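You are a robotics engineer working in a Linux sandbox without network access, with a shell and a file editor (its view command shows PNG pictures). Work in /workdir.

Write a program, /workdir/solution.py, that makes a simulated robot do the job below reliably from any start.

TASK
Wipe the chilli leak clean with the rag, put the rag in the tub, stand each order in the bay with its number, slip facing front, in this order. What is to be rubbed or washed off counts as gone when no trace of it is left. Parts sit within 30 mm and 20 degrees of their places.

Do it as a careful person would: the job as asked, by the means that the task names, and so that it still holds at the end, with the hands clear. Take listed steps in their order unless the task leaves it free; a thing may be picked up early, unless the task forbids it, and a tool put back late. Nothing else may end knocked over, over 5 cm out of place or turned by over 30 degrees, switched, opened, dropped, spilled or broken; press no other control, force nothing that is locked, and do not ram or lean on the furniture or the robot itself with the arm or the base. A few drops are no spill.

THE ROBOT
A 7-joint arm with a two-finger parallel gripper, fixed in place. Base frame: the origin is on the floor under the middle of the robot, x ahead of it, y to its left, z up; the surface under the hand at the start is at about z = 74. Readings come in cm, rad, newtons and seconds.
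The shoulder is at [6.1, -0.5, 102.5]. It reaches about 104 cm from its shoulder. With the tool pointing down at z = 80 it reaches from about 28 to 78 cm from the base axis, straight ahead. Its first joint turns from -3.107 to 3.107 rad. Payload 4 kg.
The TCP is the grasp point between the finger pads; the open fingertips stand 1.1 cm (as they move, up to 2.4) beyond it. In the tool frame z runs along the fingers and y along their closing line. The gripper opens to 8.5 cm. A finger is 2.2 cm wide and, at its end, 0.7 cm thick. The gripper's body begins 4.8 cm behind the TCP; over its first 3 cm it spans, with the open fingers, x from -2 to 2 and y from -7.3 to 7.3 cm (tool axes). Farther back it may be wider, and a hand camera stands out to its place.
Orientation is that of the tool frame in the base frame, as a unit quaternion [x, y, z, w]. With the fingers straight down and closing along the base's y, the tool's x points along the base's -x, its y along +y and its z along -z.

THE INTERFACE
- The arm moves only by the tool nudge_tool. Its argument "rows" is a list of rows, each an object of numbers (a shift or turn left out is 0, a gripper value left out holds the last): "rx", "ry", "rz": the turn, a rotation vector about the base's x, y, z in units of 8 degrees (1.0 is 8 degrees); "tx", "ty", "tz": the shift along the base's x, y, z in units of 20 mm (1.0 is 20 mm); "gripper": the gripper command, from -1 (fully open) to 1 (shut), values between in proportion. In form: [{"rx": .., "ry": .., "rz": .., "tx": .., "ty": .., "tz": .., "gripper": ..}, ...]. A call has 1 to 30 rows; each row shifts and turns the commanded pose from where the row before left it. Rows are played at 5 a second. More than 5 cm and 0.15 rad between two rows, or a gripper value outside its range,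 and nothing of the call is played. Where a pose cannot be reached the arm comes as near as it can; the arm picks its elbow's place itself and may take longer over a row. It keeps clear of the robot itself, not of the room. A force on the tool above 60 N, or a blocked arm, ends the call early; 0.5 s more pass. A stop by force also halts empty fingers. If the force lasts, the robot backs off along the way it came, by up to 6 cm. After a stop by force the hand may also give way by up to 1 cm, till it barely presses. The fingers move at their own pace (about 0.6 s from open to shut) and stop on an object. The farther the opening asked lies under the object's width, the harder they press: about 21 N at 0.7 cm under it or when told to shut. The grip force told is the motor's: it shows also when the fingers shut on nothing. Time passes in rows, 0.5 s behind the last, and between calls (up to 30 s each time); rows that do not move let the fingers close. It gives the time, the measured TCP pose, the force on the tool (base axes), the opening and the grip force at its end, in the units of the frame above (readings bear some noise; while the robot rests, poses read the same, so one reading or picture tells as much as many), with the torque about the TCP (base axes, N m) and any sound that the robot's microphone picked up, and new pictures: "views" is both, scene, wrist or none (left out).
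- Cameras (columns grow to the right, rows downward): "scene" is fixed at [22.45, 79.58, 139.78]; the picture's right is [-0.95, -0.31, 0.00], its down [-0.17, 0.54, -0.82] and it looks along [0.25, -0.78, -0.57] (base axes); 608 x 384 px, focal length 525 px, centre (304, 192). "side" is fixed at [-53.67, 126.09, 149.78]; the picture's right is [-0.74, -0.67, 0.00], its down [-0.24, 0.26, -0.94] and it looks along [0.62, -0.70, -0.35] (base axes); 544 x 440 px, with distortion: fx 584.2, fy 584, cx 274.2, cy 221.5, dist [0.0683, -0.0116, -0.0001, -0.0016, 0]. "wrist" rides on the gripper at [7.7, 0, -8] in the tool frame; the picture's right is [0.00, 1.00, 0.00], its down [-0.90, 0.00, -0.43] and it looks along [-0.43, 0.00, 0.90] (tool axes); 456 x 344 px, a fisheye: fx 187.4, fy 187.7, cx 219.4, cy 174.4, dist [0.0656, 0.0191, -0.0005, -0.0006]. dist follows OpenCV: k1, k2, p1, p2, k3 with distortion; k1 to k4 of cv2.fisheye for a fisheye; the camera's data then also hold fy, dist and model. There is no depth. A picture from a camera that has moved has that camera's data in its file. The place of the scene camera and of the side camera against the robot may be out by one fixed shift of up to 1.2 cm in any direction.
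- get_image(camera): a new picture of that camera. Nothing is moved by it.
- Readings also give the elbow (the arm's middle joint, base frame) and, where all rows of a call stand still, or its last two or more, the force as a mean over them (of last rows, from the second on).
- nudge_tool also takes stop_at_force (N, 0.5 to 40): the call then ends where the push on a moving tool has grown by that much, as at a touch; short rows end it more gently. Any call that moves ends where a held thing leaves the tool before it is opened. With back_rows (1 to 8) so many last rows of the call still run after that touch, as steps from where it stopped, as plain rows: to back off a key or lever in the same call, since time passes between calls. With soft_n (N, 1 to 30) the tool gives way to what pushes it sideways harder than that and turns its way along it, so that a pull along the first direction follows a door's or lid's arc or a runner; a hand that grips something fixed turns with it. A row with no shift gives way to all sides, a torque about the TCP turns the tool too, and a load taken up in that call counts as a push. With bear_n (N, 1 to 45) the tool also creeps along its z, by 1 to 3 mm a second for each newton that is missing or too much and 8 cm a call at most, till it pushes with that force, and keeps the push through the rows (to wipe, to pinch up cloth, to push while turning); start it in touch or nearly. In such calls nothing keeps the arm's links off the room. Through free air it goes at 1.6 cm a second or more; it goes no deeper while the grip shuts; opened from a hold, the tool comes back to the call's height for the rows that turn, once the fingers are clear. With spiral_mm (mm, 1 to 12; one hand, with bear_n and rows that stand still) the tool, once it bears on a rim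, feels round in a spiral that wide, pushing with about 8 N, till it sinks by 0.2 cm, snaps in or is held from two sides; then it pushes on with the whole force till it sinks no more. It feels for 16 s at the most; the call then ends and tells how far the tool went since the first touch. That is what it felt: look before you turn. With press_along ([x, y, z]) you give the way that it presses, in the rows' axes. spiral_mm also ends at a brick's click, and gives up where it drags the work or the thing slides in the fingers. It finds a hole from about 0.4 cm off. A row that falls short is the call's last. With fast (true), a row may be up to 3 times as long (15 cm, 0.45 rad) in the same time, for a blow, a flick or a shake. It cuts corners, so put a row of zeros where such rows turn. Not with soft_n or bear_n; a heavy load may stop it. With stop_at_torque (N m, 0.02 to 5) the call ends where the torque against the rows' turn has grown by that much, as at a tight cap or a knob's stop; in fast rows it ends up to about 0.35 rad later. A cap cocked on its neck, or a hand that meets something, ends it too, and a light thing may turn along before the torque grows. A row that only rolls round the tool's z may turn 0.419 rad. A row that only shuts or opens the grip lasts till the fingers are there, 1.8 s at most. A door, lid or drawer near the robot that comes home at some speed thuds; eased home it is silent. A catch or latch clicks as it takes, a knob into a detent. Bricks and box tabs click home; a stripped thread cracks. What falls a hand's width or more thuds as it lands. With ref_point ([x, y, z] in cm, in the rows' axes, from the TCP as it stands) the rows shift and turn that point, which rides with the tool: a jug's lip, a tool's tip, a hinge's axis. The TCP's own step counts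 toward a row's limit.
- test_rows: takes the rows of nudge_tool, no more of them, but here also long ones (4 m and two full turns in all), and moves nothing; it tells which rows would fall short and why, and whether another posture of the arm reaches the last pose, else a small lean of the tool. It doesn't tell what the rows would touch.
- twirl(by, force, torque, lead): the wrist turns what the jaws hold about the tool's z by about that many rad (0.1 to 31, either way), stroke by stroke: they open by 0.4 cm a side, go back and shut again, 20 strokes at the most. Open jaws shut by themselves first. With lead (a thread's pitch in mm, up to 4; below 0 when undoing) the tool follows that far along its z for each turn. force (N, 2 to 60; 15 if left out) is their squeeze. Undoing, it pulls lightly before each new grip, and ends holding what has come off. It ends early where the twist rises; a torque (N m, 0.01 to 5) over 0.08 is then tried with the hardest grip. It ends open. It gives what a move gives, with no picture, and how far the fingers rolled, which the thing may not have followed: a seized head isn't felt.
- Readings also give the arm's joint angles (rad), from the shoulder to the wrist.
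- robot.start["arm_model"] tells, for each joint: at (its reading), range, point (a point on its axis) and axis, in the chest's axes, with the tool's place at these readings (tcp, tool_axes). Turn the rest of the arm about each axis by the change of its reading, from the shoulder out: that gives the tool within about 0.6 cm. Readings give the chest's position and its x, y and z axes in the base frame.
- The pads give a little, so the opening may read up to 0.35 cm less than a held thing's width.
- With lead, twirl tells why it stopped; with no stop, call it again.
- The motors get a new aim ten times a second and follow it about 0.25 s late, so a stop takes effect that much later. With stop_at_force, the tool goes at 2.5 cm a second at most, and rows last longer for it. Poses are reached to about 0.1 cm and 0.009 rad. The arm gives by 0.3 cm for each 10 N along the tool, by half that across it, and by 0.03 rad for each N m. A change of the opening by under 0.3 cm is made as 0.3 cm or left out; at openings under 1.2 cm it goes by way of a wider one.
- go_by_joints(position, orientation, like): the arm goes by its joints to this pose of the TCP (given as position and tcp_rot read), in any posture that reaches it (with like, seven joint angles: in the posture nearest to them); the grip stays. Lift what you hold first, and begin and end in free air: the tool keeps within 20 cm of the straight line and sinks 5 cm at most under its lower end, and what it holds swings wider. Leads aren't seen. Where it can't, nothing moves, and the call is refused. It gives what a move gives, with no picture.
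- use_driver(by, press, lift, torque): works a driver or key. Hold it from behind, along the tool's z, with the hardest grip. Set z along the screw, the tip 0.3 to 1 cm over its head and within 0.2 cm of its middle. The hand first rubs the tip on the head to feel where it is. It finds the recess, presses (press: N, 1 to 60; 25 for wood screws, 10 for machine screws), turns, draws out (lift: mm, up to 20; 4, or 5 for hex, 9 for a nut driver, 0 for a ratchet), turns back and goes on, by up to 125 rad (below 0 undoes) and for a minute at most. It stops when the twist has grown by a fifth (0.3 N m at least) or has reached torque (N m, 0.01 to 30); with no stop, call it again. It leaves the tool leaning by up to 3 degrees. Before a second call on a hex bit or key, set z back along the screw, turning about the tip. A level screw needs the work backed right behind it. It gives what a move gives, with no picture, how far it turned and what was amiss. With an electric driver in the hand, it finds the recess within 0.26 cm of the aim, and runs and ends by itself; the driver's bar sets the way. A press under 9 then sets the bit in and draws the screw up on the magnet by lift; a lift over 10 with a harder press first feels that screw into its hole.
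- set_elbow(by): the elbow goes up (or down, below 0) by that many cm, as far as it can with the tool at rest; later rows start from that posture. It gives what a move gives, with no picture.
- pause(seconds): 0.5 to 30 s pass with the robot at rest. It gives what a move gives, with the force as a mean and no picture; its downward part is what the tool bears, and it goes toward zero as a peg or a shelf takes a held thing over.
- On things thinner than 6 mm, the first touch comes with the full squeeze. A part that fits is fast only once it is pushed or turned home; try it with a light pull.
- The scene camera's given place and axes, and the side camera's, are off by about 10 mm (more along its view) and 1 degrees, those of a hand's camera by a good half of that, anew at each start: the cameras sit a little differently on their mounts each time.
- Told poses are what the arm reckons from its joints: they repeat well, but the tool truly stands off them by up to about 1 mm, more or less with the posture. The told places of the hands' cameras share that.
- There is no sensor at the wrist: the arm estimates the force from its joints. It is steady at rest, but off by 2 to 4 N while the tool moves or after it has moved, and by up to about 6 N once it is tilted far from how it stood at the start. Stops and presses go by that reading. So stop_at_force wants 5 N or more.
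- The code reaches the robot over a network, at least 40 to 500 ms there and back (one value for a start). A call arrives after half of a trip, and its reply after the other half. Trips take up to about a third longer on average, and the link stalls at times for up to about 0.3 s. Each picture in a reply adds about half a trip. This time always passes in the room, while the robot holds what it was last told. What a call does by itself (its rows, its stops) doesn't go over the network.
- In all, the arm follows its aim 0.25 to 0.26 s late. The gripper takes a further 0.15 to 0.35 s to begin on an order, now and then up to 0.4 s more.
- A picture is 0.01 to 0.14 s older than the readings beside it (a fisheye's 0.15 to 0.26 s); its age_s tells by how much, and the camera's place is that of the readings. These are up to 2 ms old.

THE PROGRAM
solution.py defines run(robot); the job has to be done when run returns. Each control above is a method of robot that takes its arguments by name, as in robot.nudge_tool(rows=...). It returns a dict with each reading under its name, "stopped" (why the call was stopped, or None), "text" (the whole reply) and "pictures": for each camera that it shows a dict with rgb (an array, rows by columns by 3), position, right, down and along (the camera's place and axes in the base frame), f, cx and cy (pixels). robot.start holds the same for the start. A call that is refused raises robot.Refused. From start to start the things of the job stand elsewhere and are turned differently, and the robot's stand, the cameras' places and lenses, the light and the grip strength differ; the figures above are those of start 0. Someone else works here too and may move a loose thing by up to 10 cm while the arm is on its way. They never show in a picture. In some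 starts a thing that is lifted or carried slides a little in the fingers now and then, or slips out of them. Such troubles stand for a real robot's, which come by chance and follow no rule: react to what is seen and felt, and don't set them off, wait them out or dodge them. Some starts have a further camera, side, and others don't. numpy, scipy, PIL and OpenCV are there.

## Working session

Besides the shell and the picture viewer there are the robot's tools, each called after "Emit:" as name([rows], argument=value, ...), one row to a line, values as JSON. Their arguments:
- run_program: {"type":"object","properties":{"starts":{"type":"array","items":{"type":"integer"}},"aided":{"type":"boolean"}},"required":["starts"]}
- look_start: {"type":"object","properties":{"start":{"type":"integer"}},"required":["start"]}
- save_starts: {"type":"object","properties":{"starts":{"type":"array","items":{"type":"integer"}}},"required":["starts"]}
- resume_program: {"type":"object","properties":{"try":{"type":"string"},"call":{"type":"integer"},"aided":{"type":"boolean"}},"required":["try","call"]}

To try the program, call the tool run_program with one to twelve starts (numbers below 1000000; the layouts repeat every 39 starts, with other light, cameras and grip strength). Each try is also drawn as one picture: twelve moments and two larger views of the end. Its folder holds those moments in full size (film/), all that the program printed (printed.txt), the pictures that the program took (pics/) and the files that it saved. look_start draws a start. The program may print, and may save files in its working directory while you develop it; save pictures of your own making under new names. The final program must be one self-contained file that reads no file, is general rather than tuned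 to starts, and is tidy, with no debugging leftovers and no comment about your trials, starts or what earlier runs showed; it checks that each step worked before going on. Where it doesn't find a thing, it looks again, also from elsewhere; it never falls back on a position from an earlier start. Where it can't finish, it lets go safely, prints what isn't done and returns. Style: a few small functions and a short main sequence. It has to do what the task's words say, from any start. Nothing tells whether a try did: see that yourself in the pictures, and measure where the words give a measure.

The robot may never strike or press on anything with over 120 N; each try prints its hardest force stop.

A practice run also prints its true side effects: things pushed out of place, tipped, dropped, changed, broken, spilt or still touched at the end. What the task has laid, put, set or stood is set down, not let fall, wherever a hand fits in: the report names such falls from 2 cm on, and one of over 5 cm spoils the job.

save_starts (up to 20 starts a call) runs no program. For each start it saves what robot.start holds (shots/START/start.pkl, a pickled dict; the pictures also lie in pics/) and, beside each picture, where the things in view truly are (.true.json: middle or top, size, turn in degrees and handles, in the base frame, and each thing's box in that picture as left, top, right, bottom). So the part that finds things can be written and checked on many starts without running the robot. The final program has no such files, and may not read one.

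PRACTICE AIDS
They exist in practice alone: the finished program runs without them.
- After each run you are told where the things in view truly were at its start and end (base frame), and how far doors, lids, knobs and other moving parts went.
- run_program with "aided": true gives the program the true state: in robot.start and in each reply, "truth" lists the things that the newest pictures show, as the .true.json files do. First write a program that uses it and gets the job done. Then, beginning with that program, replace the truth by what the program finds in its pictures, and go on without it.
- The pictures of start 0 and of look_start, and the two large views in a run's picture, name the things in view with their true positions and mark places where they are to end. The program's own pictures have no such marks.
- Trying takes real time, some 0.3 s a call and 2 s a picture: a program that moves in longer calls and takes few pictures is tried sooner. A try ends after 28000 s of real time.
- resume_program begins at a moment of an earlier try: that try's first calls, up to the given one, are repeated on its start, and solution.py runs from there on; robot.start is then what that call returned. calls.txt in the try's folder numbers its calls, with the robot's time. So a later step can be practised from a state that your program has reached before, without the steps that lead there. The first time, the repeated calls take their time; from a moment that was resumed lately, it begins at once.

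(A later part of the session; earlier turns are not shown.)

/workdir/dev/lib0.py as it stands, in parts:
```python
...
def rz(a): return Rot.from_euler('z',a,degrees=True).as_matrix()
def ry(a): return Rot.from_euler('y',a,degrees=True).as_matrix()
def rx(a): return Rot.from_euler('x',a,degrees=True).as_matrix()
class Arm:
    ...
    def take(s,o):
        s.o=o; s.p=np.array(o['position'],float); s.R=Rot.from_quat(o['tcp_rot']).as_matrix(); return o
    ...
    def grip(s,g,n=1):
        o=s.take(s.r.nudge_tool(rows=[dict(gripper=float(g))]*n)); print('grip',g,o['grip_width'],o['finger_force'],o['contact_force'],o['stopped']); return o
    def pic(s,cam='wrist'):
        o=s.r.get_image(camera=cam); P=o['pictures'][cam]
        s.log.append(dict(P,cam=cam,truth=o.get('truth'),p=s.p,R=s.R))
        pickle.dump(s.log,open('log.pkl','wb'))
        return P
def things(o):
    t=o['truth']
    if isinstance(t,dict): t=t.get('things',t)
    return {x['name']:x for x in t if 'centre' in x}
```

Emit:
run_program(starts=[0], aided=true)

```text
start 0: the program ran to its end; ended at 31 s after 24 calls; force stops 0; side effects: none; picture: runs/003_start0/film.png
truly, at the start (base frame, cm): rag middle [42.0, 32.1, 75.2], its own corners [[37.5, 38.6, 74.3], [37.0, 37.5, 74.9], [34.8, 37.0, 74.3], [36.2, 38.1, 75.8]], 31% lying open; chilli leak middle [59.4, 11.2, 77.8], turned -90.0 degrees; tub top [41.8, -11.5, 74.4], turned -90.0 degrees; order eleven bag middle [60.9, -4.4, 86.8], turned -86.0 degrees; order twelve bag middle [59.5, -16.6, 86.8], turned -27.0 degrees; order thirteen bag middle [61.8, 32.5, 86.8], turned -89.0 degrees; order fourteen bag middle [59.5, 7.6, 86.8], turned -169.0 degrees; order fifteen bag middle [60.4, 18.1, 86.8],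 turned -87.0 degrees; tub middle [41.8, -11.5, 75.8], turned -90.0 degrees
truly, at the end (base frame, cm): rag middle [42.0, 32.1, 75.2], its own corners [[37.5, 38.6, 74.3], [37.0, 37.5, 74.9], [34.8, 37.0, 74.3], [36.2, 38.1, 75.8]], 31% lying open; chilli leak middle [59.4, 11.2, 77.8], turned -90.0 degrees; tub top [41.8, -11.5, 74.4], turned -90.0 degrees; order eleven bag middle [60.9, -4.4, 86.8], turned -86.0 degrees; order twelve bag middle [59.5, -16.6, 86.8], turned -27.0 degrees; order thirteen bag middle [61.8, 32.5, 86.8], turned -89.0 degrees; order fourteen bag middle [59.5, 7.6, 86.8], turned -169.0 degrees; order fifteen bag middle [60.4, 18.1, 86.8], turned -87.0 degrees
77.7, 77.8]}, {'name': 'tub', 'top': [41.8, -11.5, 74.4], 'size': [22.0, 15.0], 'yaw': -90.0}, {'name': 'order eleven bag', 'centre': [60.9, -4.4, 86.8], 'size': [9.6, 5.6, 18.1], 'yaw': -86.0, 'tilt': 0, 'foot_top_z': [77.7, 95.8]}, {'name': 'order twelve bag', 'centre': [59.5, -16.6, 86.8], 'size': [9.6, 5.6, 18.1], 'yaw': -27.0, 'tilt': 0, 'foot_top_z': [77.7, 95.8]}, {'name': 'order thirteen bag', 'centre': [61.8, 32.5, 86.8], 'size': [9.6, 5.6, 18.1], 'yaw': -89.0, 'tilt': 0, 'foot_top_z': [77.7, 95.8]}, {'name': 'order fourteen bag', 'centre': [59.5, 7.6, 86.8], 'size': [9.6, 5.6, 18.1], 'yaw': -169.0, 'tilt': 0, 'foot_top_z': [77.7, 95.8]}, {'name': 'order fifteen bag', 'centre': [60.4, 18.1, 86.8], 'size': [9.6, 5.6, 18.1], 'yaw': -87.0, 'tilt': 0, 'foot_top_z': [77.7, 95.8]}, {'name': 'tub', 'centre': [41.8, -11.5, 75.8], 'size': [22.6, 15.6, 3.6], 'yaw': -90.0, 'tilt': 0, 'foot_top_z': [74.0, 77.6]}]
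go [ 46.  10. 108.] -> [ 46.07   9.93 107.95] None [-4.2, 0.8, 0.0] 8.51 0.1
time: 2.7
position: [46.07, 9.93, 107.95]
tcp_rot: [0.0, 1.0, 0.0, 0.0]
contact_force: [-4.2, 0.8, 0.0]
torque: [-0.11, -0.57, 0.02]
grip_width: 8.51
finger_force: 0.1
joint angles: [0.993, 0.347, 1.077, 1.494, -0.305, 1.482, -3.056]
elbow: [14.8, 11.89, 141.88]
joints allow a turn about the tool's z of: [0.698, -6.283]
chest position: [-0.01, 0.01, 102.48]
chest axes: [[1.0, 0.0, 0.0], [0.0, 1.0, 0.0], [0.0, 0.0, 1.0]]
go [ 48.  35. 102.] -> [ 48.01  34.99 102.04] None [-1.1, 0.2, -0.1] 8.51 0.1
go [ 61.  35. 103.] -> [ 53.63  34.96 102.5 ] None [-1.7, 0.0, 0.9] 8.51 0.0
go [ 48.  10. 102.] -> [ 48.08  10.   101.97] None [-1.5, -0.8, 0.0] 8.51 0.1
go [ 61.  10. 103.] -> [ 60.95  10.09 103.02] None [-2.0, 1.3, 0.7] 8.51 0.0
go [ 48. -15. 102.] -> [ 48.05 -15.15 101.91] None [-2.8, 2.9, 0.9] 8.51 0.1
go [ 61. -15. 103.] -> [ 61.01 -15.   103.02] None [-0.6, 1.5, 0.4] 8.51 0.0
go [ 46.  10. 103.] -> [ 45.94   9.96 103.04] None [-1.3, 1.8, -1.2] 8.51 0.1
go [47. 10. 88.] -> [46.99 10.04 87.97] None [-1.8, 0.9, 0.3] 8.51 0.1
go [ 47.  10. 103.] -> [ 47.     9.97 103.01] None [-2.9, 1.3, 1.4] 8.51 0.0
go [ 47.  32. 103.] -> [ 47.04  31.87 103.04] None [-2.0, 0.6, 0.2] 8.51 0.0
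go [45. 32. 88.] -> [44.96 32.   87.96] None [-0.5, 0.0, -0.1] 8.51 0.1
go [ 45.  32. 103.] -> [ 45.03  32.15 103.04] None [-1.7, -1.7, 1.3] 8.51 0.1
would fall short: row 1 (row 1: joint 6, 7 at its end (1 is at the shoulder); short by 32.1 cm and 0.0 rad; no clear posture reaches the last pose from here)
```

```bash
cd /workdir; ls runs/003_start0 runs/003_start0/*/; cat runs/003_start0/calls.txt | cut -c1-200; cat > dev/showlog.py <<'E'
import pickle,sys,cv2,numpy as np
L=pickle.load(open(sys.argv[1],'rb')); out=sys.argv[2]; cols=int(sys.argv[3]); sc=float(sys.argv[4]); ids=list(map(int,sys.argv[5:])) or range(len(L))
ims=[]
for i in ids:
    im=L[i]['rgb'][:,:,::-1].copy()
    if L[i].get('model')=='fisheye': im=im[::-1,::-1].copy()
    im=cv2.resize(im,None,fx=sc,fy=sc,interpolation=cv2.INTER_CUBIC)
    cv2.putText(im,str(i),(5,20),0,0.7,(0,255,255),2); ims.append(im)
H=max(i.shape[0] for i in ims);W=max(i.shape[1] for i in ims)
ims=[cv2.copyMakeBorder(i,0,H-i.shape[0],0,W-i.shape[1],0) for i in ims]
while len(ims)%cols: ims.append(ims[0]*0)
cv2.imwrite(out,np.vstack([np.hstack(ims[i:i+cols]) for i in range(0,len(ims),cols)]))
E
python3 dev/showlog.py runs/003_start0/log.pkl dev/a.png 3 1.4 0 1 2 3 4 5 6 7 8
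```

```text
runs/003_start0:
calls.txt
film
film.png
log.pkl
pics
printed.txt
solution.py

runs/003_start0/film/:
00_0s.png
01_7s.png
02_7s.png
03_12s.png
04_12s.png
05_20s.png
06_20s.png
07_27s.png
08_27s.png
09_28s.png
10_28s.png
11_31s.png

runs/003_start0/pics/:
000_scene.json
000_scene.png
000_side.json
000_side.png
000_wrist.json
000_wrist.png
002_wrist.json
002_wrist.png
004_wrist.json
004_wrist.png
007_wrist.json
007_wrist.png
009_wrist.json
009_wrist.png
012_wrist.json
012_wrist.png
014_wrist.json
014_wrist.png
016_wrist.json
016_wrist.png
020_wrist.json
020_wrist.png
025_wrist.json
025_wrist.png
026_scene.json
026_scene.png
1 2.7 s nudge_tool
2 2.8 s get_image
3 4.8 s nudge_tool
4 4.9 s get_image
5 7.0 s nudge_tool
6 7.1 s get_image
7 9.9 s nudge_tool
8 10.1 s get_image
9 12.3 s nudge_tool
10 12.4 s get_image
11 15.4 s nudge_tool
12 15.4 s get_image
13 16.9 s nudge_tool
14 17.0 s get_image
15 20.0 s nudge_tool
16 22.1 s nudge_tool
17 22.2 s get_image
18 24.0 s nudge_tool
19 26.6 s nudge_tool
20 28.0 s nudge_tool
21 28.1 s get_image
22 28.2 s get_image
23 30.4 s nudge_tool
24 30.5 s test_rows
```

View /workdir/dev/a.png

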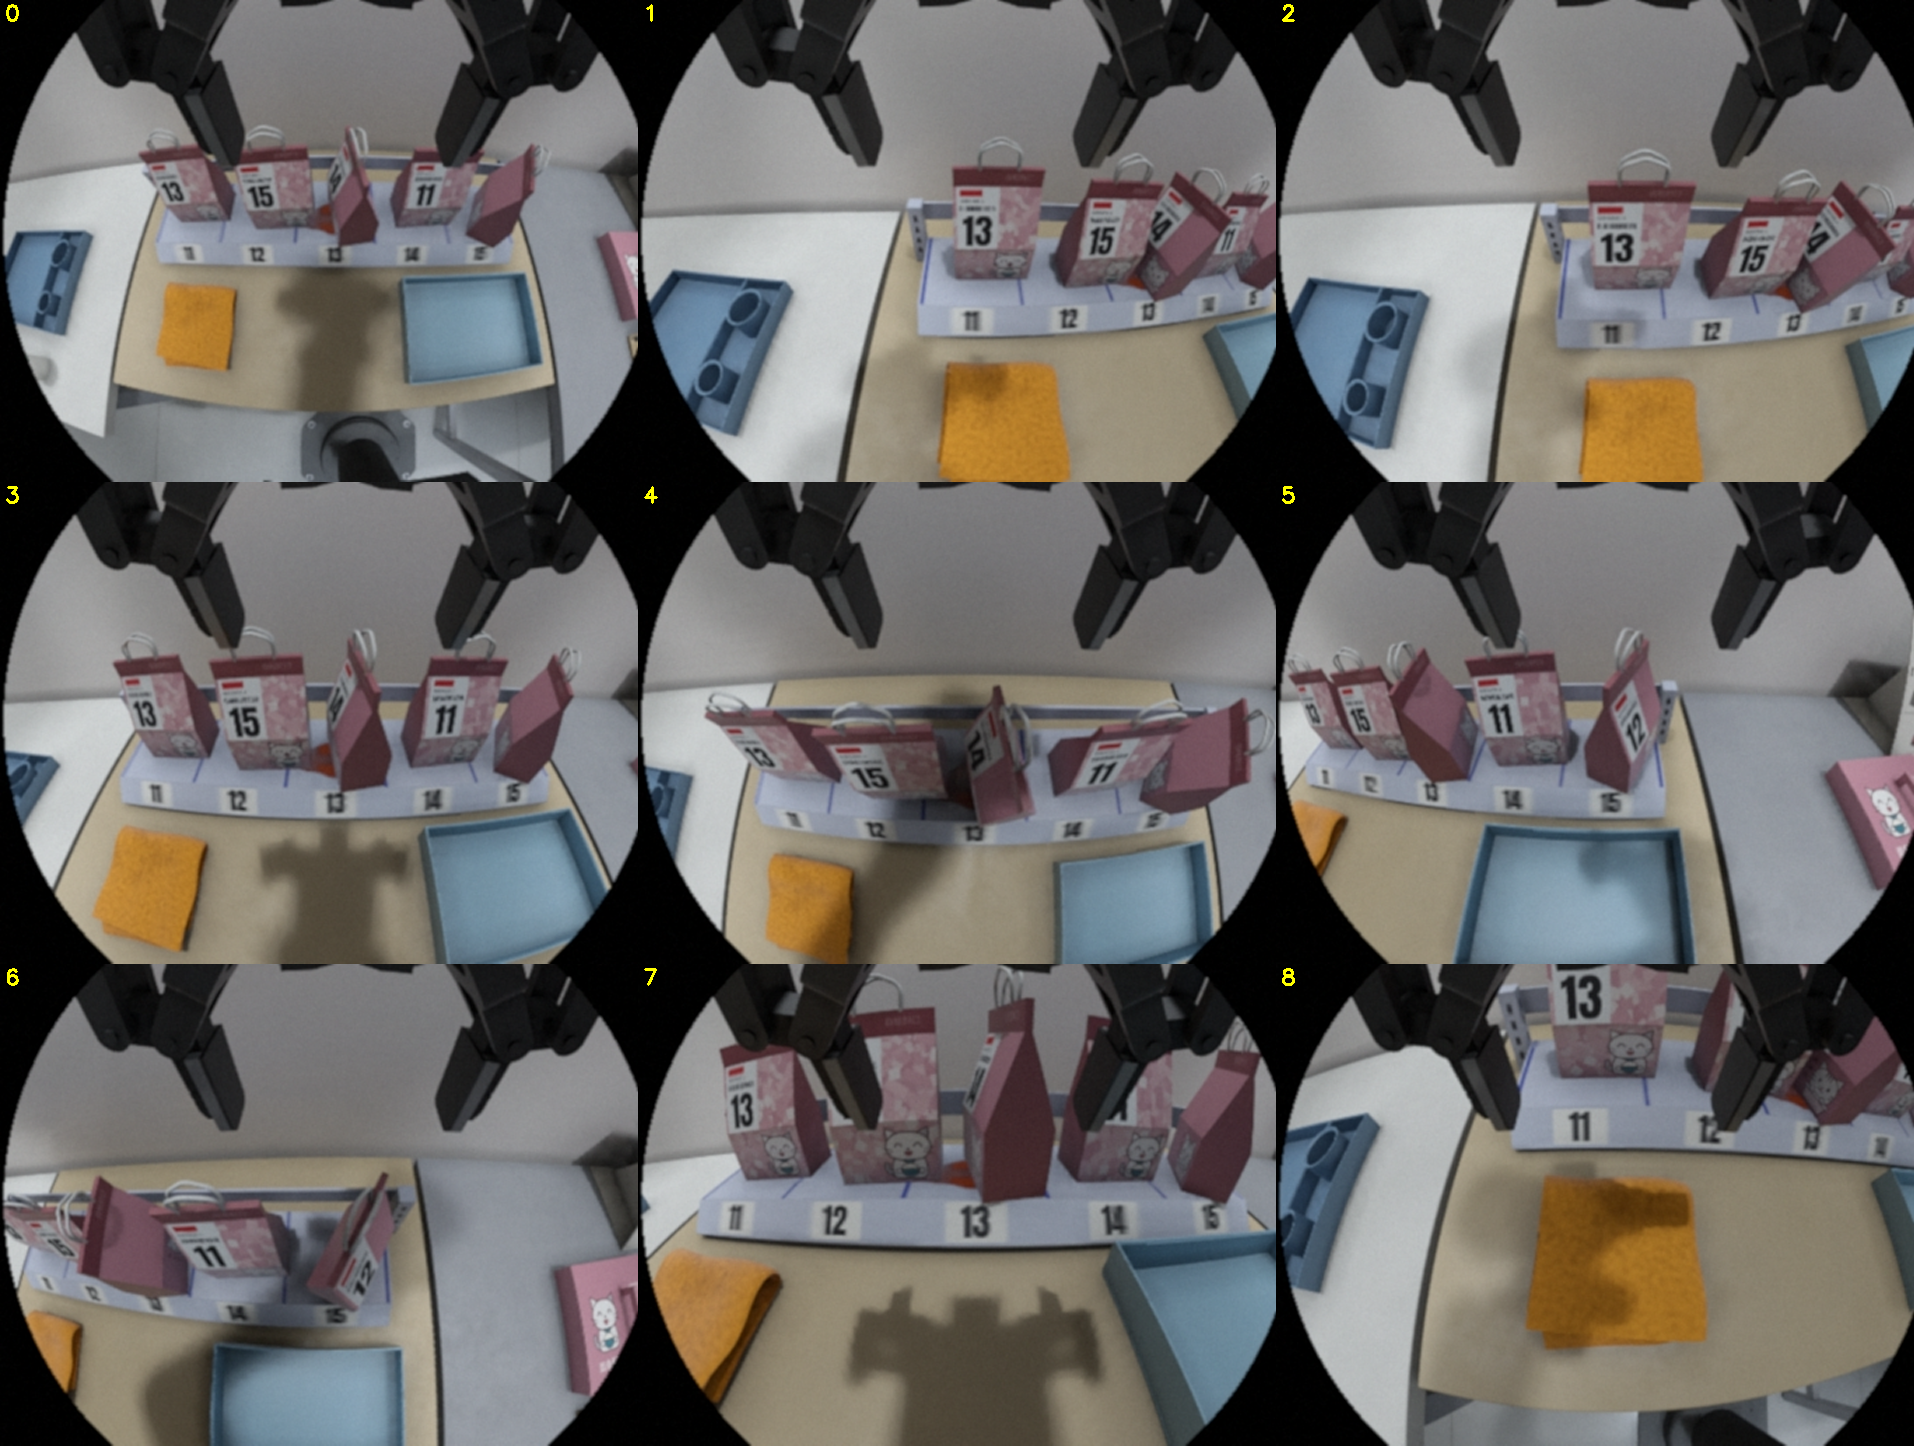

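View /workdir/runs/003_start0/film.png

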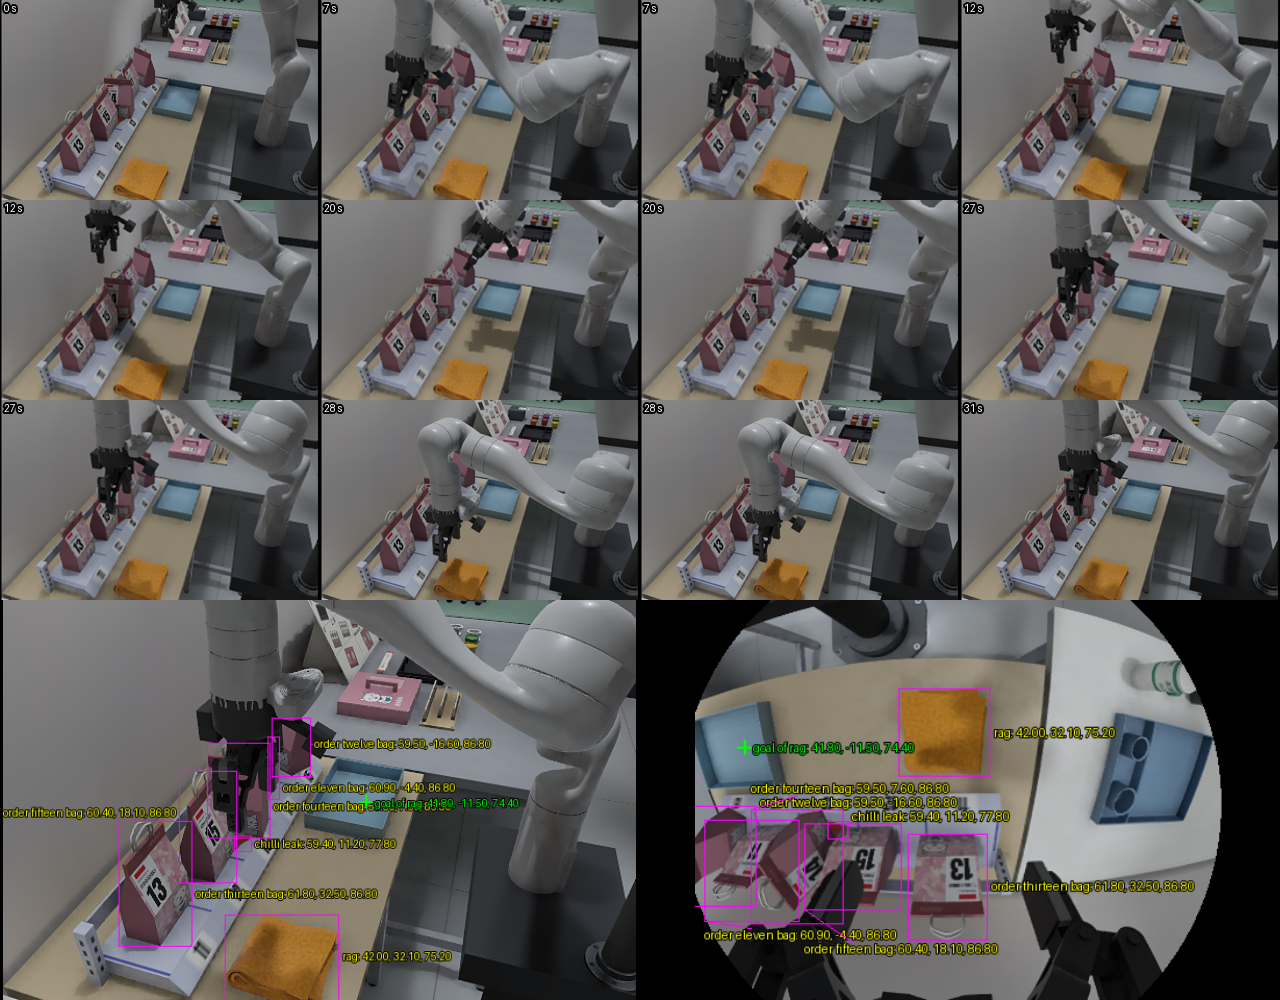

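```bash
cd /workdir; cat > dev/geo.py <<'E'
import numpy as np, cv2, pickle
def project(P, X):
    X=np.asarray(X,float); d=X-P['position']
    x=d@P['right']; y=d@P['down']; z=d@P['along']
    if P.get('model')=='fisheye':
        r=np.hypot(x,y)+1e-9; t=np.arctan2(r,z); k=P['dist']; t2=t*t
        s=t*(1+t2*(k[0]+t2*(k[1]+t2*(k[2]+t2*k[3]))))/r
        return np.stack([P['cx']+P['f']*s*x,P['cy']+P['fy']*s*y],-1)
    a=x/z;b=y/z
    if 'dist' in P:
        k=P['dist']; r2=a*a+b*b; s=1+k[0]*r2+k[1]*r2*r2
        a,b=a*s+2*k[2]*a*b+k[3]*(r2+2*a*a), b*s+k[2]*(r2+2*b*b)+2*k[3]*a*b
    return np.stack([P['cx']+P['f']*a,P['cy']+P.get('fy',P['f'])*b],-1)
def ray(P,uv):
    uv=np.asarray(uv,float); a=(uv[...,0]-P['cx'])/P['f']; b=(uv[...,1]-P['cy'])/P.get('fy',P['f'])
    if P.get('model')=='fisheye':
        rd=np.hypot(a,b)+1e-9; t=rd.copy(); k=P['dist']
        for _ in range(20):
            t2=t*t; t=rd/(1+t2*(k[0]+t2*(k[1]+t2*(k[2]+t2*k[3]))))
        v=np.stack([a/rd*np.sin(t),b/rd*np.sin(t),np.cos(t)],-1)
    else: v=np.stack([a,b,np.ones_like(a)],-1)
    v=v@np.array([P['right'],P['down'],P['along']]); return v/np.linalg.norm(v,axis=-1,keepdims=True)
def plane(P,o,u,v,nu,nv):
    X=np.array(o,float)+np.arange(nu)[None,:,None]*np.array(u,float)+np.arange(nv)[:,None,None]*np.array(v,float)
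    m=project(P,X).astype(np.float32)
    return cv2.remap(P['rgb'],m[...,0],m[...,1],cv2.INTER_CUBIC)
def grid(im,o1,o2,s,step=5,d1=1,d2=1):
    im=im.copy()
    for i in range(im.shape[1]):
        v=o1+d1*i*s
        if abs(v/step-round(v/step))*step<s/2: im[::4,i]=(0,255,0); cv2.putText(im,f'{v:.0f}',(i+2,10),0,0.35,(255,255,0))
    for j in range(im.shape[0]):
        v=o2+d2*j*s
        if abs(v/step-round(v/step))*step<s/2: im[j,::4]=(0,255,0); cv2.putText(im,f'{v:.0f}',(2,j-2),0,0.35,(255,255,0))
    return im
E
python3 - <<'E'
import sys; sys.path.insert(0,'dev')
from geo import *
L=pickle.load(open('runs/003_start0/log.pkl','rb'))
o=np.array([61.0,10.0,0])
s=0.06
ims=[]
for i,z in((0,77.7),(4,77.7),(0,74)):
    im=plane(L[i],o+[15,45,z],[0,-s,0],[-s,0,0],1500,int((32 if z>75 else 50)/s))
    ims.append(grid(im,45,15,s,5,-1,-1))
cv2.imwrite('dev/a.png',np.vstack(ims)[:,:,::-1])
# bag 13 front, plane through its middle
s=0.025
ims=[]
for i,x in((1,0),(2,0),(1,-2.8),(8,-2.8)):
    im=plane(L[i],[61.8+x,32.5+8,99],[0,-s,0],[0,0,-s],640,int(24/s))
    ims.append(grid(im,8,99,s,1,-1,-1))
cv2.imwrite('dev/b.png',np.hstack(ims[:3])[:,:,::-1])
E
```

```text
(no output)
```

View /workdir/dev/a.png

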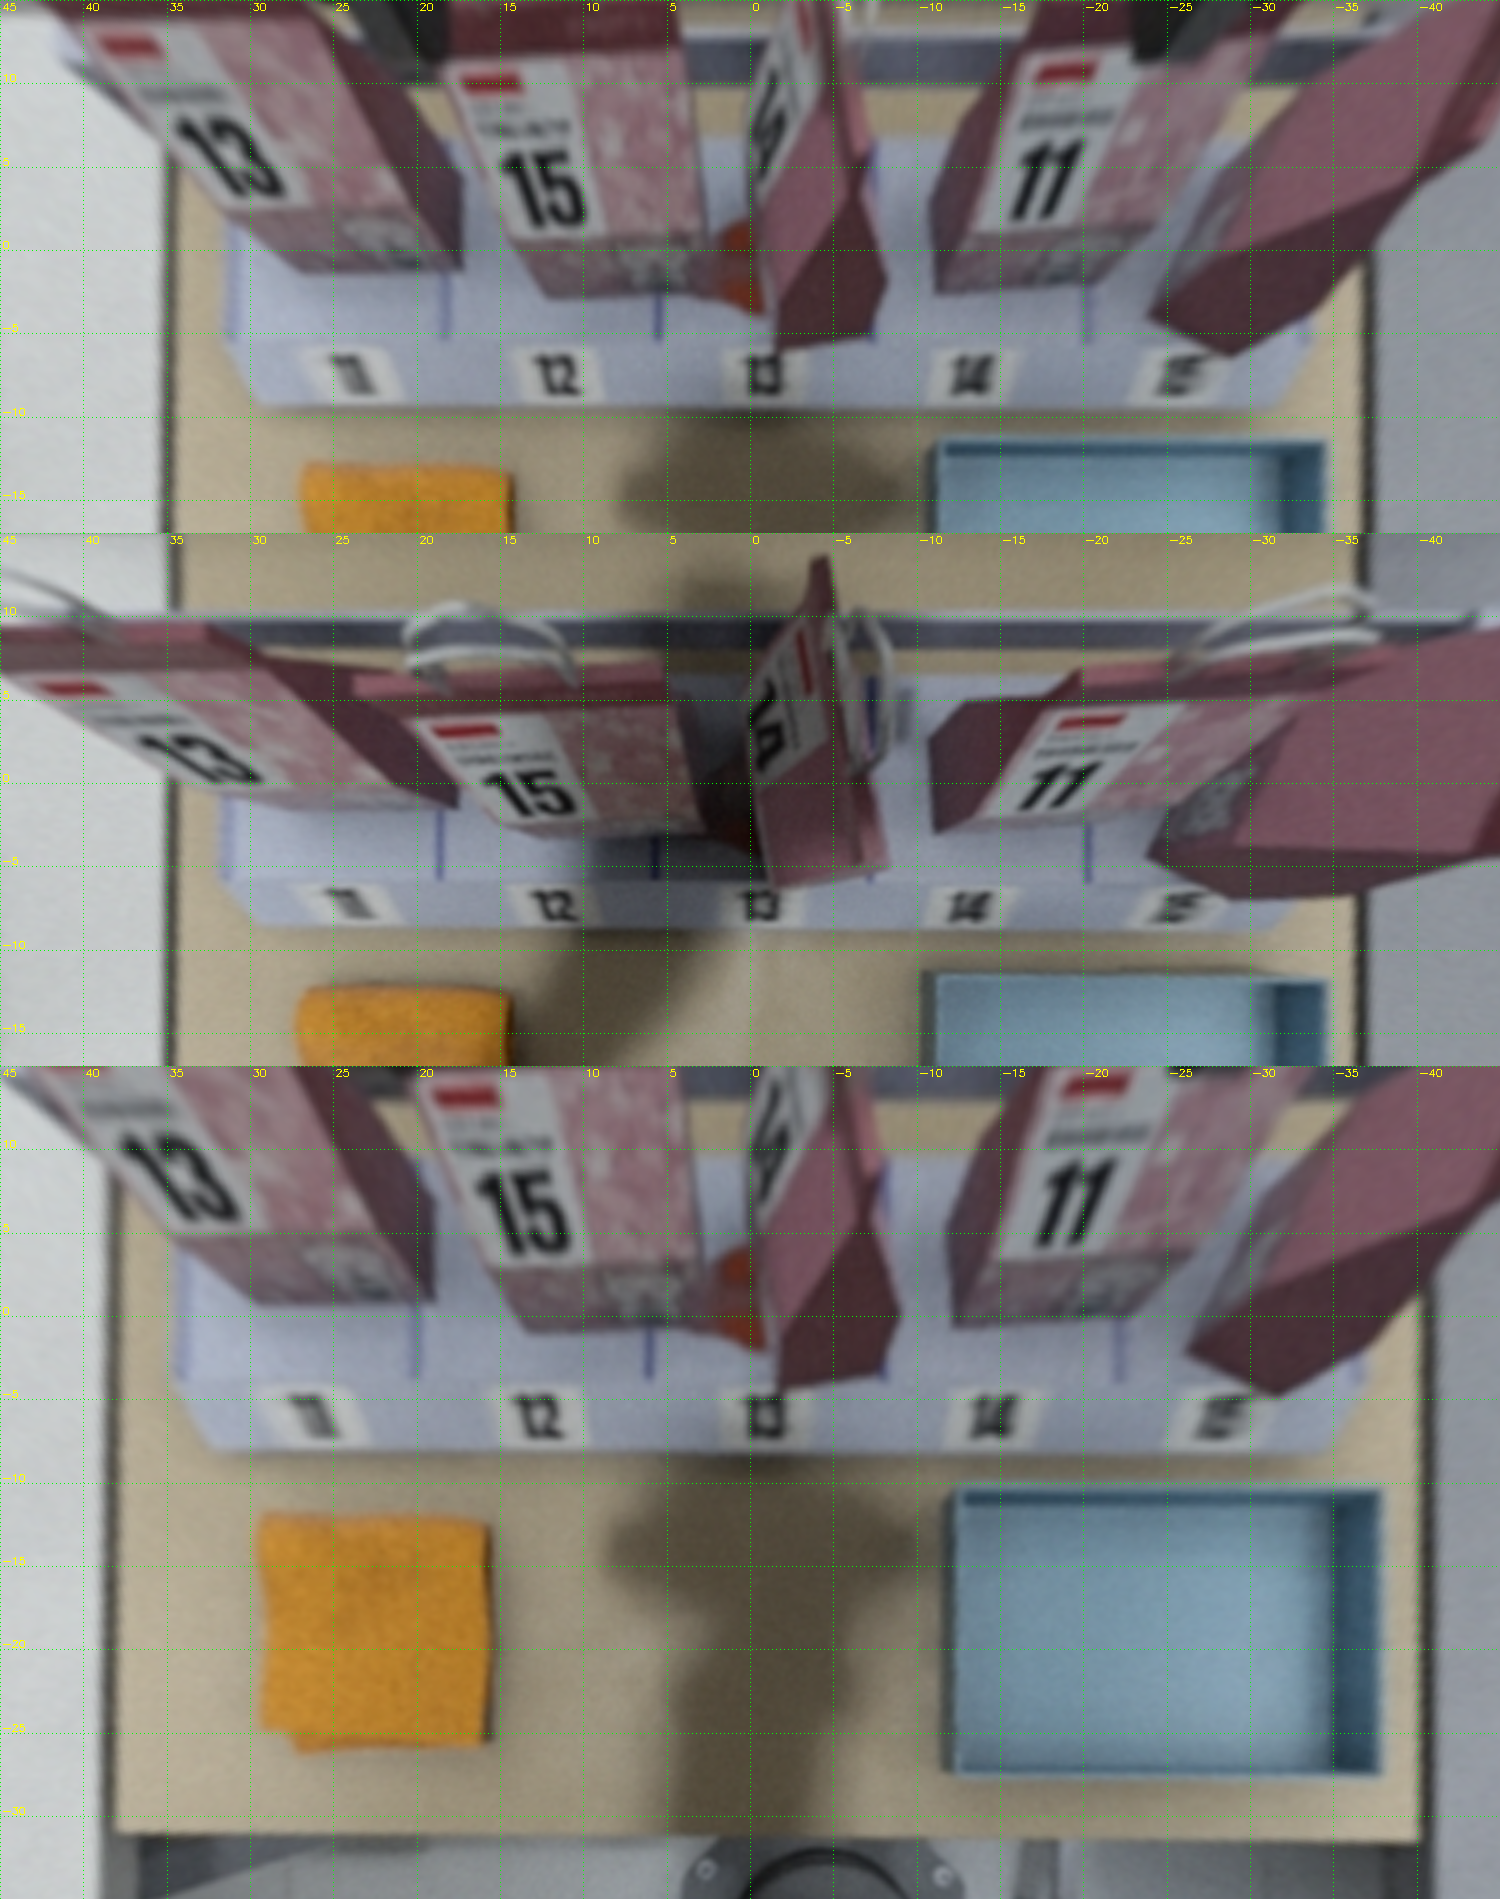

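View /workdir/dev/b.png

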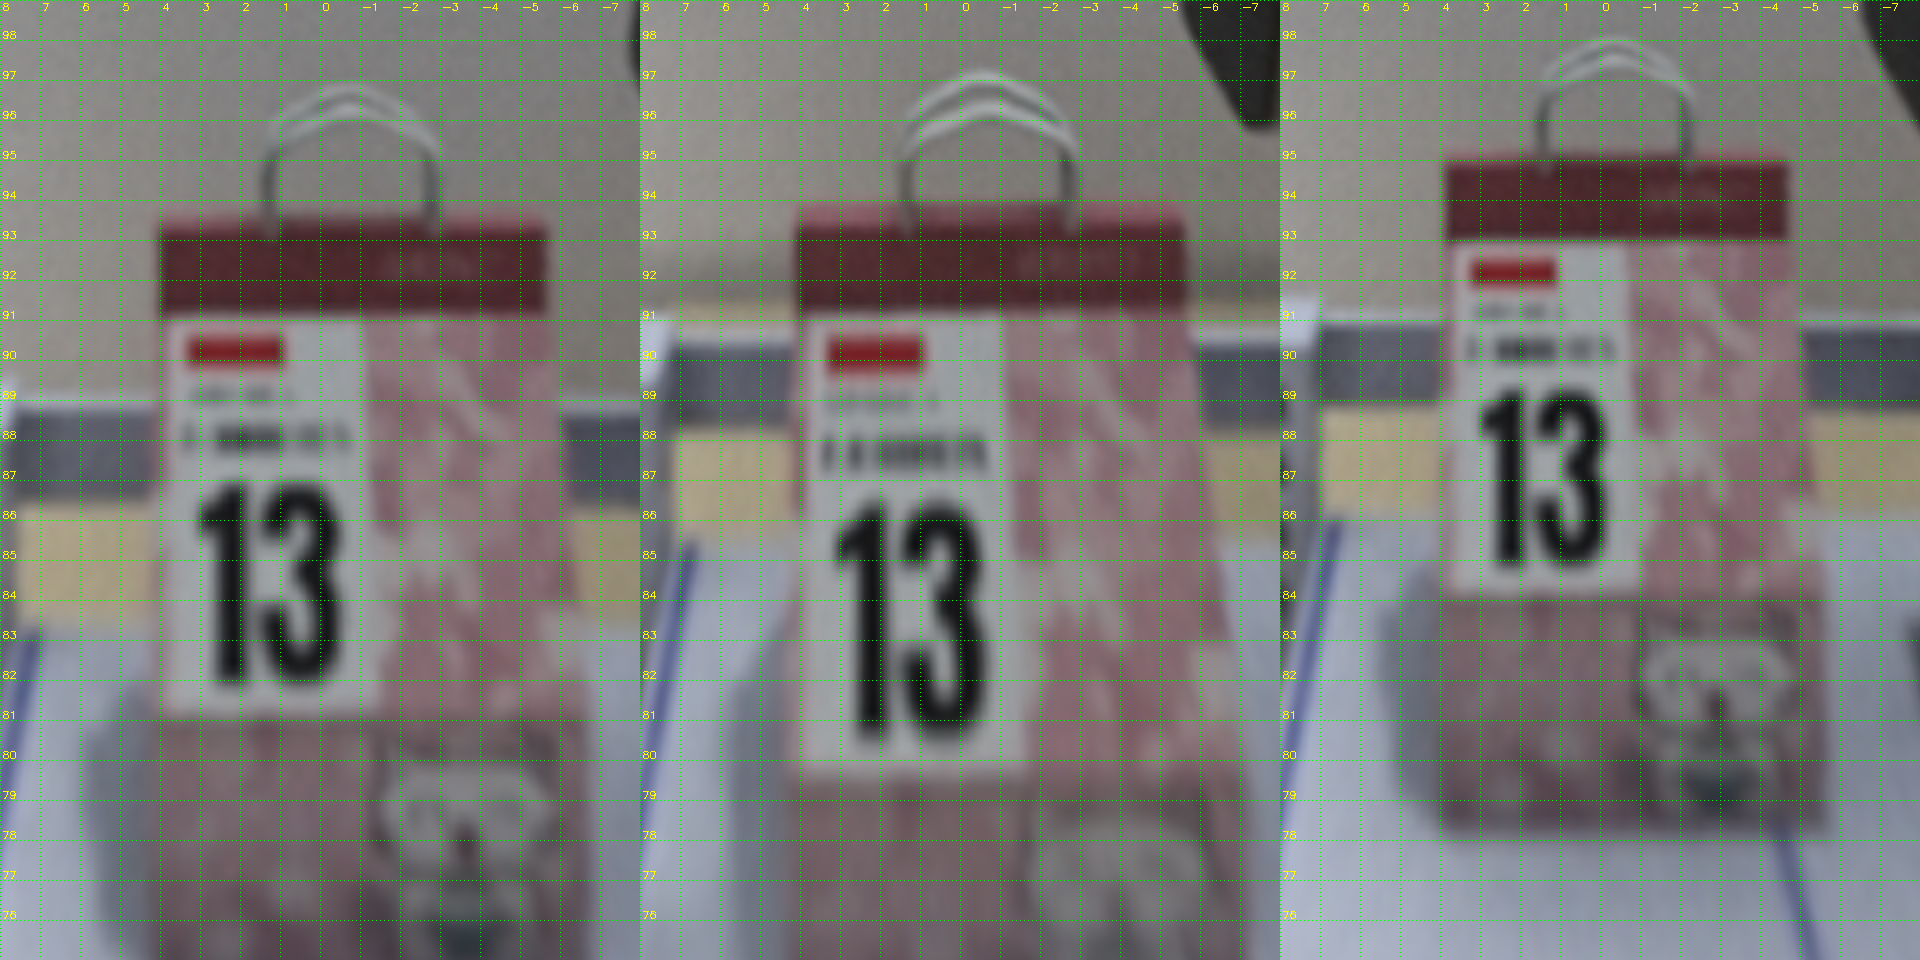

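```bash
cd /workdir; python3 - <<'E'
import json,pickle,numpy as np
for i in range(39):
    d=pickle.load(open(f'shots/{i}/start.pkl','rb'))
    T={}
    for c in d['pictures']:
        for t in json.load(open(f'shots/{i}/pics/000_{c}.true.json'))['things']:
            if 'centre' in t: T[t['name']]=t
    s=''
    for n,t in T.items():
        if 'order' in n:
            c=np.array(t['centre']); a=np.radians(t['yaw']); u=np.array([np.cos(a),np.sin(a),0]); c[2]=93.3
            dd=[np.linalg.norm(c+31*(np.sin(th)*u+[0,0,np.cos(th)])-[6,0,102.5]) for th in np.radians([0,-15,15,-30,30,-45,45])]
            if dd[0]>70: s+=f" {n[6:10]} {dd[0]:.1f}/{min(dd[:3]):.1f}/{min(dd[:5]):.1f}/{min(dd):.1f}"
    P=d['pictures']['wrist']
    print(i,np.round(d['joint angles'],2).tolist(),np.round(P['position']-d['position'],1),np.round(P['along'],2),P['cx'],P['cy'],s)
m=d['arm_model']; p=np.array(m['point']); print(np.linalg.norm(p[3]-p[1]),np.linalg.norm(p[5]-p[3]),np.linalg.norm(p[5]-m['tcp']))
E
```

```text
0 [0.23, 0.4, 0.84, 1.51, -0.3, 1.37, -2.51] [-7.7  0.   8. ] [ 0.43 -0.   -0.9 ] 219.4 174.4 
1 [0.53, 0.17, -0.14, 1.39, 0.02, 1.59, 2.47] [-7.7 -0.   8. ] [ 0.43 -0.   -0.9 ] 219.4 174.4  twel 71.0/63.3/55.5/48.3 thir 71.3/70.1/69.2/68.7
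2 [-2.42, -0.63, -1.48, 1.4, -0.64, 1.76, -2.32] [-7.7  0.   8. ] [ 0.43 -0.   -0.9 ] 219.4 174.4 
3 [-0.36, 0.4, -1.04, 1.42, 0.35, 1.51, 2.47] [-7.7  0.   8. ] [ 0.43  0.   -0.9 ] 219.4 174.4  twel 73.0/71.0/69.3/68.2 thir 73.3/72.0/71.0/70.5
4 [-0.1, 0.51, -0.75, 1.37, 0.34, 1.4, 2.5] [-7.7 -0.   8. ] [ 0.43  0.   -0.9 ] 219.4 174.4  thir 73.8/69.5/65.5/62.2
5 [-0.58, 0.4, -1.14, 1.46, 0.36, 1.51, 2.6] [-7.7  0.   8. ] [ 0.43  0.   -0.9 ] 219.4 174.4 
6 [0.23, 0.27, 0.59, 1.57, -0.15, 1.35, -2.77] [-7.7 -0.   8. ] [ 0.43  0.   -0.9 ] 219.4 174.4 
7 [-0.67, 0.25, 0.13, 1.52, -0.03, 1.37, -2.34] [-7.7 -0.1  8. ] [ 0.43  0.   -0.9 ] 219.4 174.4 
8 [0.72, 0.04, -0.04, 1.54, 0.0, 1.57, 2.38] [-7.7  0.   8. ] [ 0.43  0.   -0.9 ] 219.4 174.4  twel 71.5/68.0/65.0/62.5 thir 74.1/72.7/71.6/70.9
9 [0.04, 0.22, 0.38, 1.55, -0.09, 1.38, -2.8] [-7.7 -0.   8. ] [ 0.43 -0.   -0.9 ] 219.4 174.4 
10 [-2.4, -0.65, -1.44, 1.38, -0.66, 1.8, -2.33] [-7.5 -0.   7.6] [ 0.43  0.   -0.9 ] 219.4 174.4 
11 [-1.18, 0.25, 0.0, 1.5, 0.0, 1.4, -1.96] [-7.7  0.   8. ] [ 0.43 -0.   -0.9 ] 219.4 174.4 
12 [-0.08, 0.23, 0.51, 1.54, -0.12, 1.4, -2.55] [-7.7  0.   8. ] [ 0.43 -0.   -0.9 ] 219.4 174.4 
13 [-0.18, 0.35, -0.82, 1.6, 0.27, 1.31, 2.46] [-7.7 -0.   8. ] [ 0.43 -0.   -0.9 ] 219.4 174.4  twel 72.2/70.0/68.2/66.9 thir 74.0/71.5/69.5/68.0
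14 [-0.24, 0.47, 0.56, 1.24, -0.24, 1.5, -2.37] [-7.7  0.   8. ] [ 0.43 -0.   -0.9 ] 219.4 174.4  thir 73.0/69.3/65.9/63.2
15 [2.19, -0.9, 1.31, 1.66, 0.87, 1.72, 2.29] [-7.9 -0.   7.9] [ 0.43  0.   -0.9 ] 219.4 174.4 
16 [-0.66, 0.42, -1.1, 1.56, 0.38, 1.4, 2.67] [-7.7 -0.   8. ] [ 0.43  0.   -0.9 ] 219.4 174.4 
17 [-0.87, 0.19, 0.03, 1.64, -0.0, 1.31, -2.25] [-7.7  0.   8. ] [ 0.43 -0.   -0.9 ] 219.4 174.4 
18 [-0.72, 0.58, -1.45, 1.4, 0.58, 1.64, 2.48] [-7.7  0.   8.1] [ 0.43 -0.   -0.9 ] 219.4 174.4 
19 [-0.72, 0.44, -1.12, 1.6, 0.4, 1.36, 2.7] [-7.7 -0.   8. ] [ 0.43  0.   -0.9 ] 219.4 174.4 
20 [0.24, 0.26, 0.56, 1.54, -0.14, 1.38, -2.81] [-7.7  0.   8. ] [ 0.43  0.   -0.9 ] 219.4 174.4 
21 [-0.01, 0.21, 0.31, 1.4, -0.06, 1.54, -2.83] [-7.7 -0.   8. ] [ 0.43  0.   -0.9 ] 219.4 174.4 
22 [2.22, -0.82, 1.34, 1.58, 0.8, 1.72, 2.32] [-7.7  0.   8. ] [ 0.43  0.   -0.9 ] 219.4 174.4 
23 [0.99, 0.27, -0.02, 1.43, 0.0, 1.44, 2.14] [-7.7  0.   8. ] [ 0.43  0.   -0.9 ] 219.4 174.4  thir 74.0/67.0/60.2/53.9
24 [0.19, 0.21, 0.43, 1.37, -0.09, 1.58, -2.92] [-7.7  0.   8. ] [ 0.43 -0.   -0.9 ] 219.4 174.4  elev 70.5/67.6/65.0/63.0 twel 73.4/70.9/68.9/67.4
25 [0.86, 0.2, -0.0, 1.5, 0.0, 1.45, 2.28] [-7.7  0.   8.1] [ 0.43  0.   -0.9 ] 219.4 174.4  twel 70.2/69.6/69.3/69.3
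26 [-0.05, 0.23, 0.51, 1.54, -0.12, 1.4, -2.58] [-7.7  0.   8. ] [ 0.43 -0.   -0.9 ] 219.4 174.4 
27 [-0.04, 0.22, 0.49, 1.45, -0.1, 1.5, -2.62] [-7.7 -0.   8. ] [ 0.43 -0.   -0.9 ] 219.4 174.4 
28 [-2.38, -0.64, -1.46, 1.38, -0.65, 1.78, -2.36] [-7.7 -0.   8. ] [ 0.43  0.   -0.9 ] 219.4 174.4  thir 73.6/69.2/65.0/61.6
29 [0.27, 0.29, 0.54, 1.41, -0.14, 1.48, -2.88] [-7.7 -0.   8. ] [ 0.43  0.   -0.9 ] 219.4 174.4 
30 [0.99, 0.28, -0.03, 1.49, 0.01, 1.37, 2.12] [-7.7  0.   8.1] [ 0.43  0.   -0.9 ] 219.4 174.4 
31 [-0.04, 0.28, -0.67, 1.34, 0.17, 1.58, 2.53] [-7.7 -0.   8. ] [ 0.43 -0.   -0.9 ] 219.4 174.4  thir 71.8/68.1/64.8/62.2
32 [0.31, 0.48, -0.38, 1.29, 0.18, 1.4, 2.46] [-7.7  0.   8. ] [ 0.43  0.   -0.9 ] 219.4 174.4 
33 [0.61, 0.28, -0.15, 1.6, 0.04, 1.27, 2.37] [-7.7  0.   8. ] [ 0.43  0.   -0.9 ] 219.4 174.4 
34 [-1.29, 0.32, 0.01, 1.45, -0.0, 1.38, -1.84] [-7.7 -0.   8. ] [ 0.43 -0.   -0.9 ] 219.4 174.4 
35 [2.06, -0.77, 1.4, 1.59, 0.76, 1.68, 2.51] [-7.7 -0.   8. ] [ 0.43  0.   -0.9 ] 219.4 174.4 
36 [0.01, 0.34, 0.66, 1.47, -0.21, 1.4, -2.48] [-7.7 -0.   8. ] [ 0.43 -0.   -0.9 ] 219.4 174.4 
37 [-1.44, 0.12, 0.01, 1.58, 0.0, 1.44, -1.7] [-7.7  0.   8. ] [ 0.43  0.   -0.9 ] 219.4 174.4 
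38 [0.68, 0.27, -0.01, 1.38, 0.0, 1.5, 2.45] [-7.7  0.   8.1] [ 0.43  0.   -0.9 ] 219.4 174.4  twel 71.0/67.8/65.1/63.0 thir 76.0/72.0/68.4/65.4 fift 71.1/69.4/68.1/67.2
42.076479177801936 31.432728166673666 30.950027463638865
```

```bash
cd /workdir; cat >> dev/lib0.py <<'E'
OUT=np.diag([1.,-1,-1])
def tool(psi,lean=0,roll=0): return rz(psi)@ry(-lean)@rx(roll)@OUT
def path(A,p,psi,lean=0,g=None,step=4.0,**k):
    p=np.array(p,float); n=int(max(1,np.ceil(np.linalg.norm(p-A.p)/step),np.ceil(np.hypot(psi-A.psi,lean-A.lean)/7.5)))
    rows=[];p0=A.p;R0=A.R
    for i in range(1,n+1):
        t=i/n; p1=A.p+(p-A.p)*t; R1=tool(A.psi+(psi-A.psi)*t,A.lean+(lean-A.lean)*t)
        rows+=A.rows(p1,R1,5,0.15,p0,R0); p0=p1;R0=R1
    if g is not None: rows[0]['gripper']=g
    for i in range(0,len(rows),30):
        o=A.take(A.r.nudge_tool(rows=[{a:float(b) for a,b in r.items()} for r in rows[i:i+30]],**k))
        if o['stopped']: break
    A.psi=psi;A.lean=lean
    print('path',np.round(p,1),round(psi),lean,'->',A.p,o['stopped'],'F',o['contact_force'],'w',o['grip_width'],o['finger_force'],'q',o['joint angles'],'el',o['elbow'],'t',o['time'])
    return o
E
cat dev/lib0.py > solution.py; cat >> solution.py <<'E'
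def run(robot):
    A=Arm(robot)
    T=things(robot.start); o=np.array(T['chilli leak']['centre'])+[1.6,-1.2,0]; o[2]=0
    A.take(robot.go_by_joints(position=(o+[-18,0,110]).tolist(),orientation=Rot.from_matrix(tool(-90)).as_quat().tolist(),like=[0,0.3,0,1.5,0,1.4,-1.57]))
    print(A.o['text']); A.psi=-90;A.lean=0; A.pic(); A.pic('scene')
    for name,y in (('fourteen',3),('fifteen',11.5),('eleven',-5.5)):
        b=T[f'order {name} bag']; c=np.array(b['centre']); c[2]=0
        psi=(b['yaw']+90)%180-90
        path(A,c+[0,0,101],psi,g=-0.2); A.pic()
        path(A,c+[0,0,93.3],psi); A.pic()
        A.grip(1); print(robot.pause(seconds=0.6)['text']); A.pic()
        path(A,c+[0,0,94.8],psi); print(robot.pause(seconds=0.6)['text']); A.pic(); A.pic('scene')
        print([x for x in A.log[-1]['truth'] if name in x['name']])
        path(A,[o[0]-10.5,c[1],94.8],psi,step=2.5)
        path(A,[o[0]-11,o[1]+y,94.8],0,step=2.5)
        path(A,o+[-22,y,94.8],0,step=2.5)
        path(A,o+[-22,y,90.2],0,step=2)
        path(A,o+[-22,y,88.8],0,step=0.3,stop_at_force=5);  print(robot.pause(seconds=0.6)['text'])
        A.grip(0); path(A,o+[-22,y,101],0); A.pic('scene')
        print([x for x in A.log[-1]['truth'] if name in x['name']])
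    path(A,o+[-8,0,101],0,g=-1); A.pic()
    path(A,o+[-3,-5,95],90); A.pic()
E
```

```text
(no output)
```

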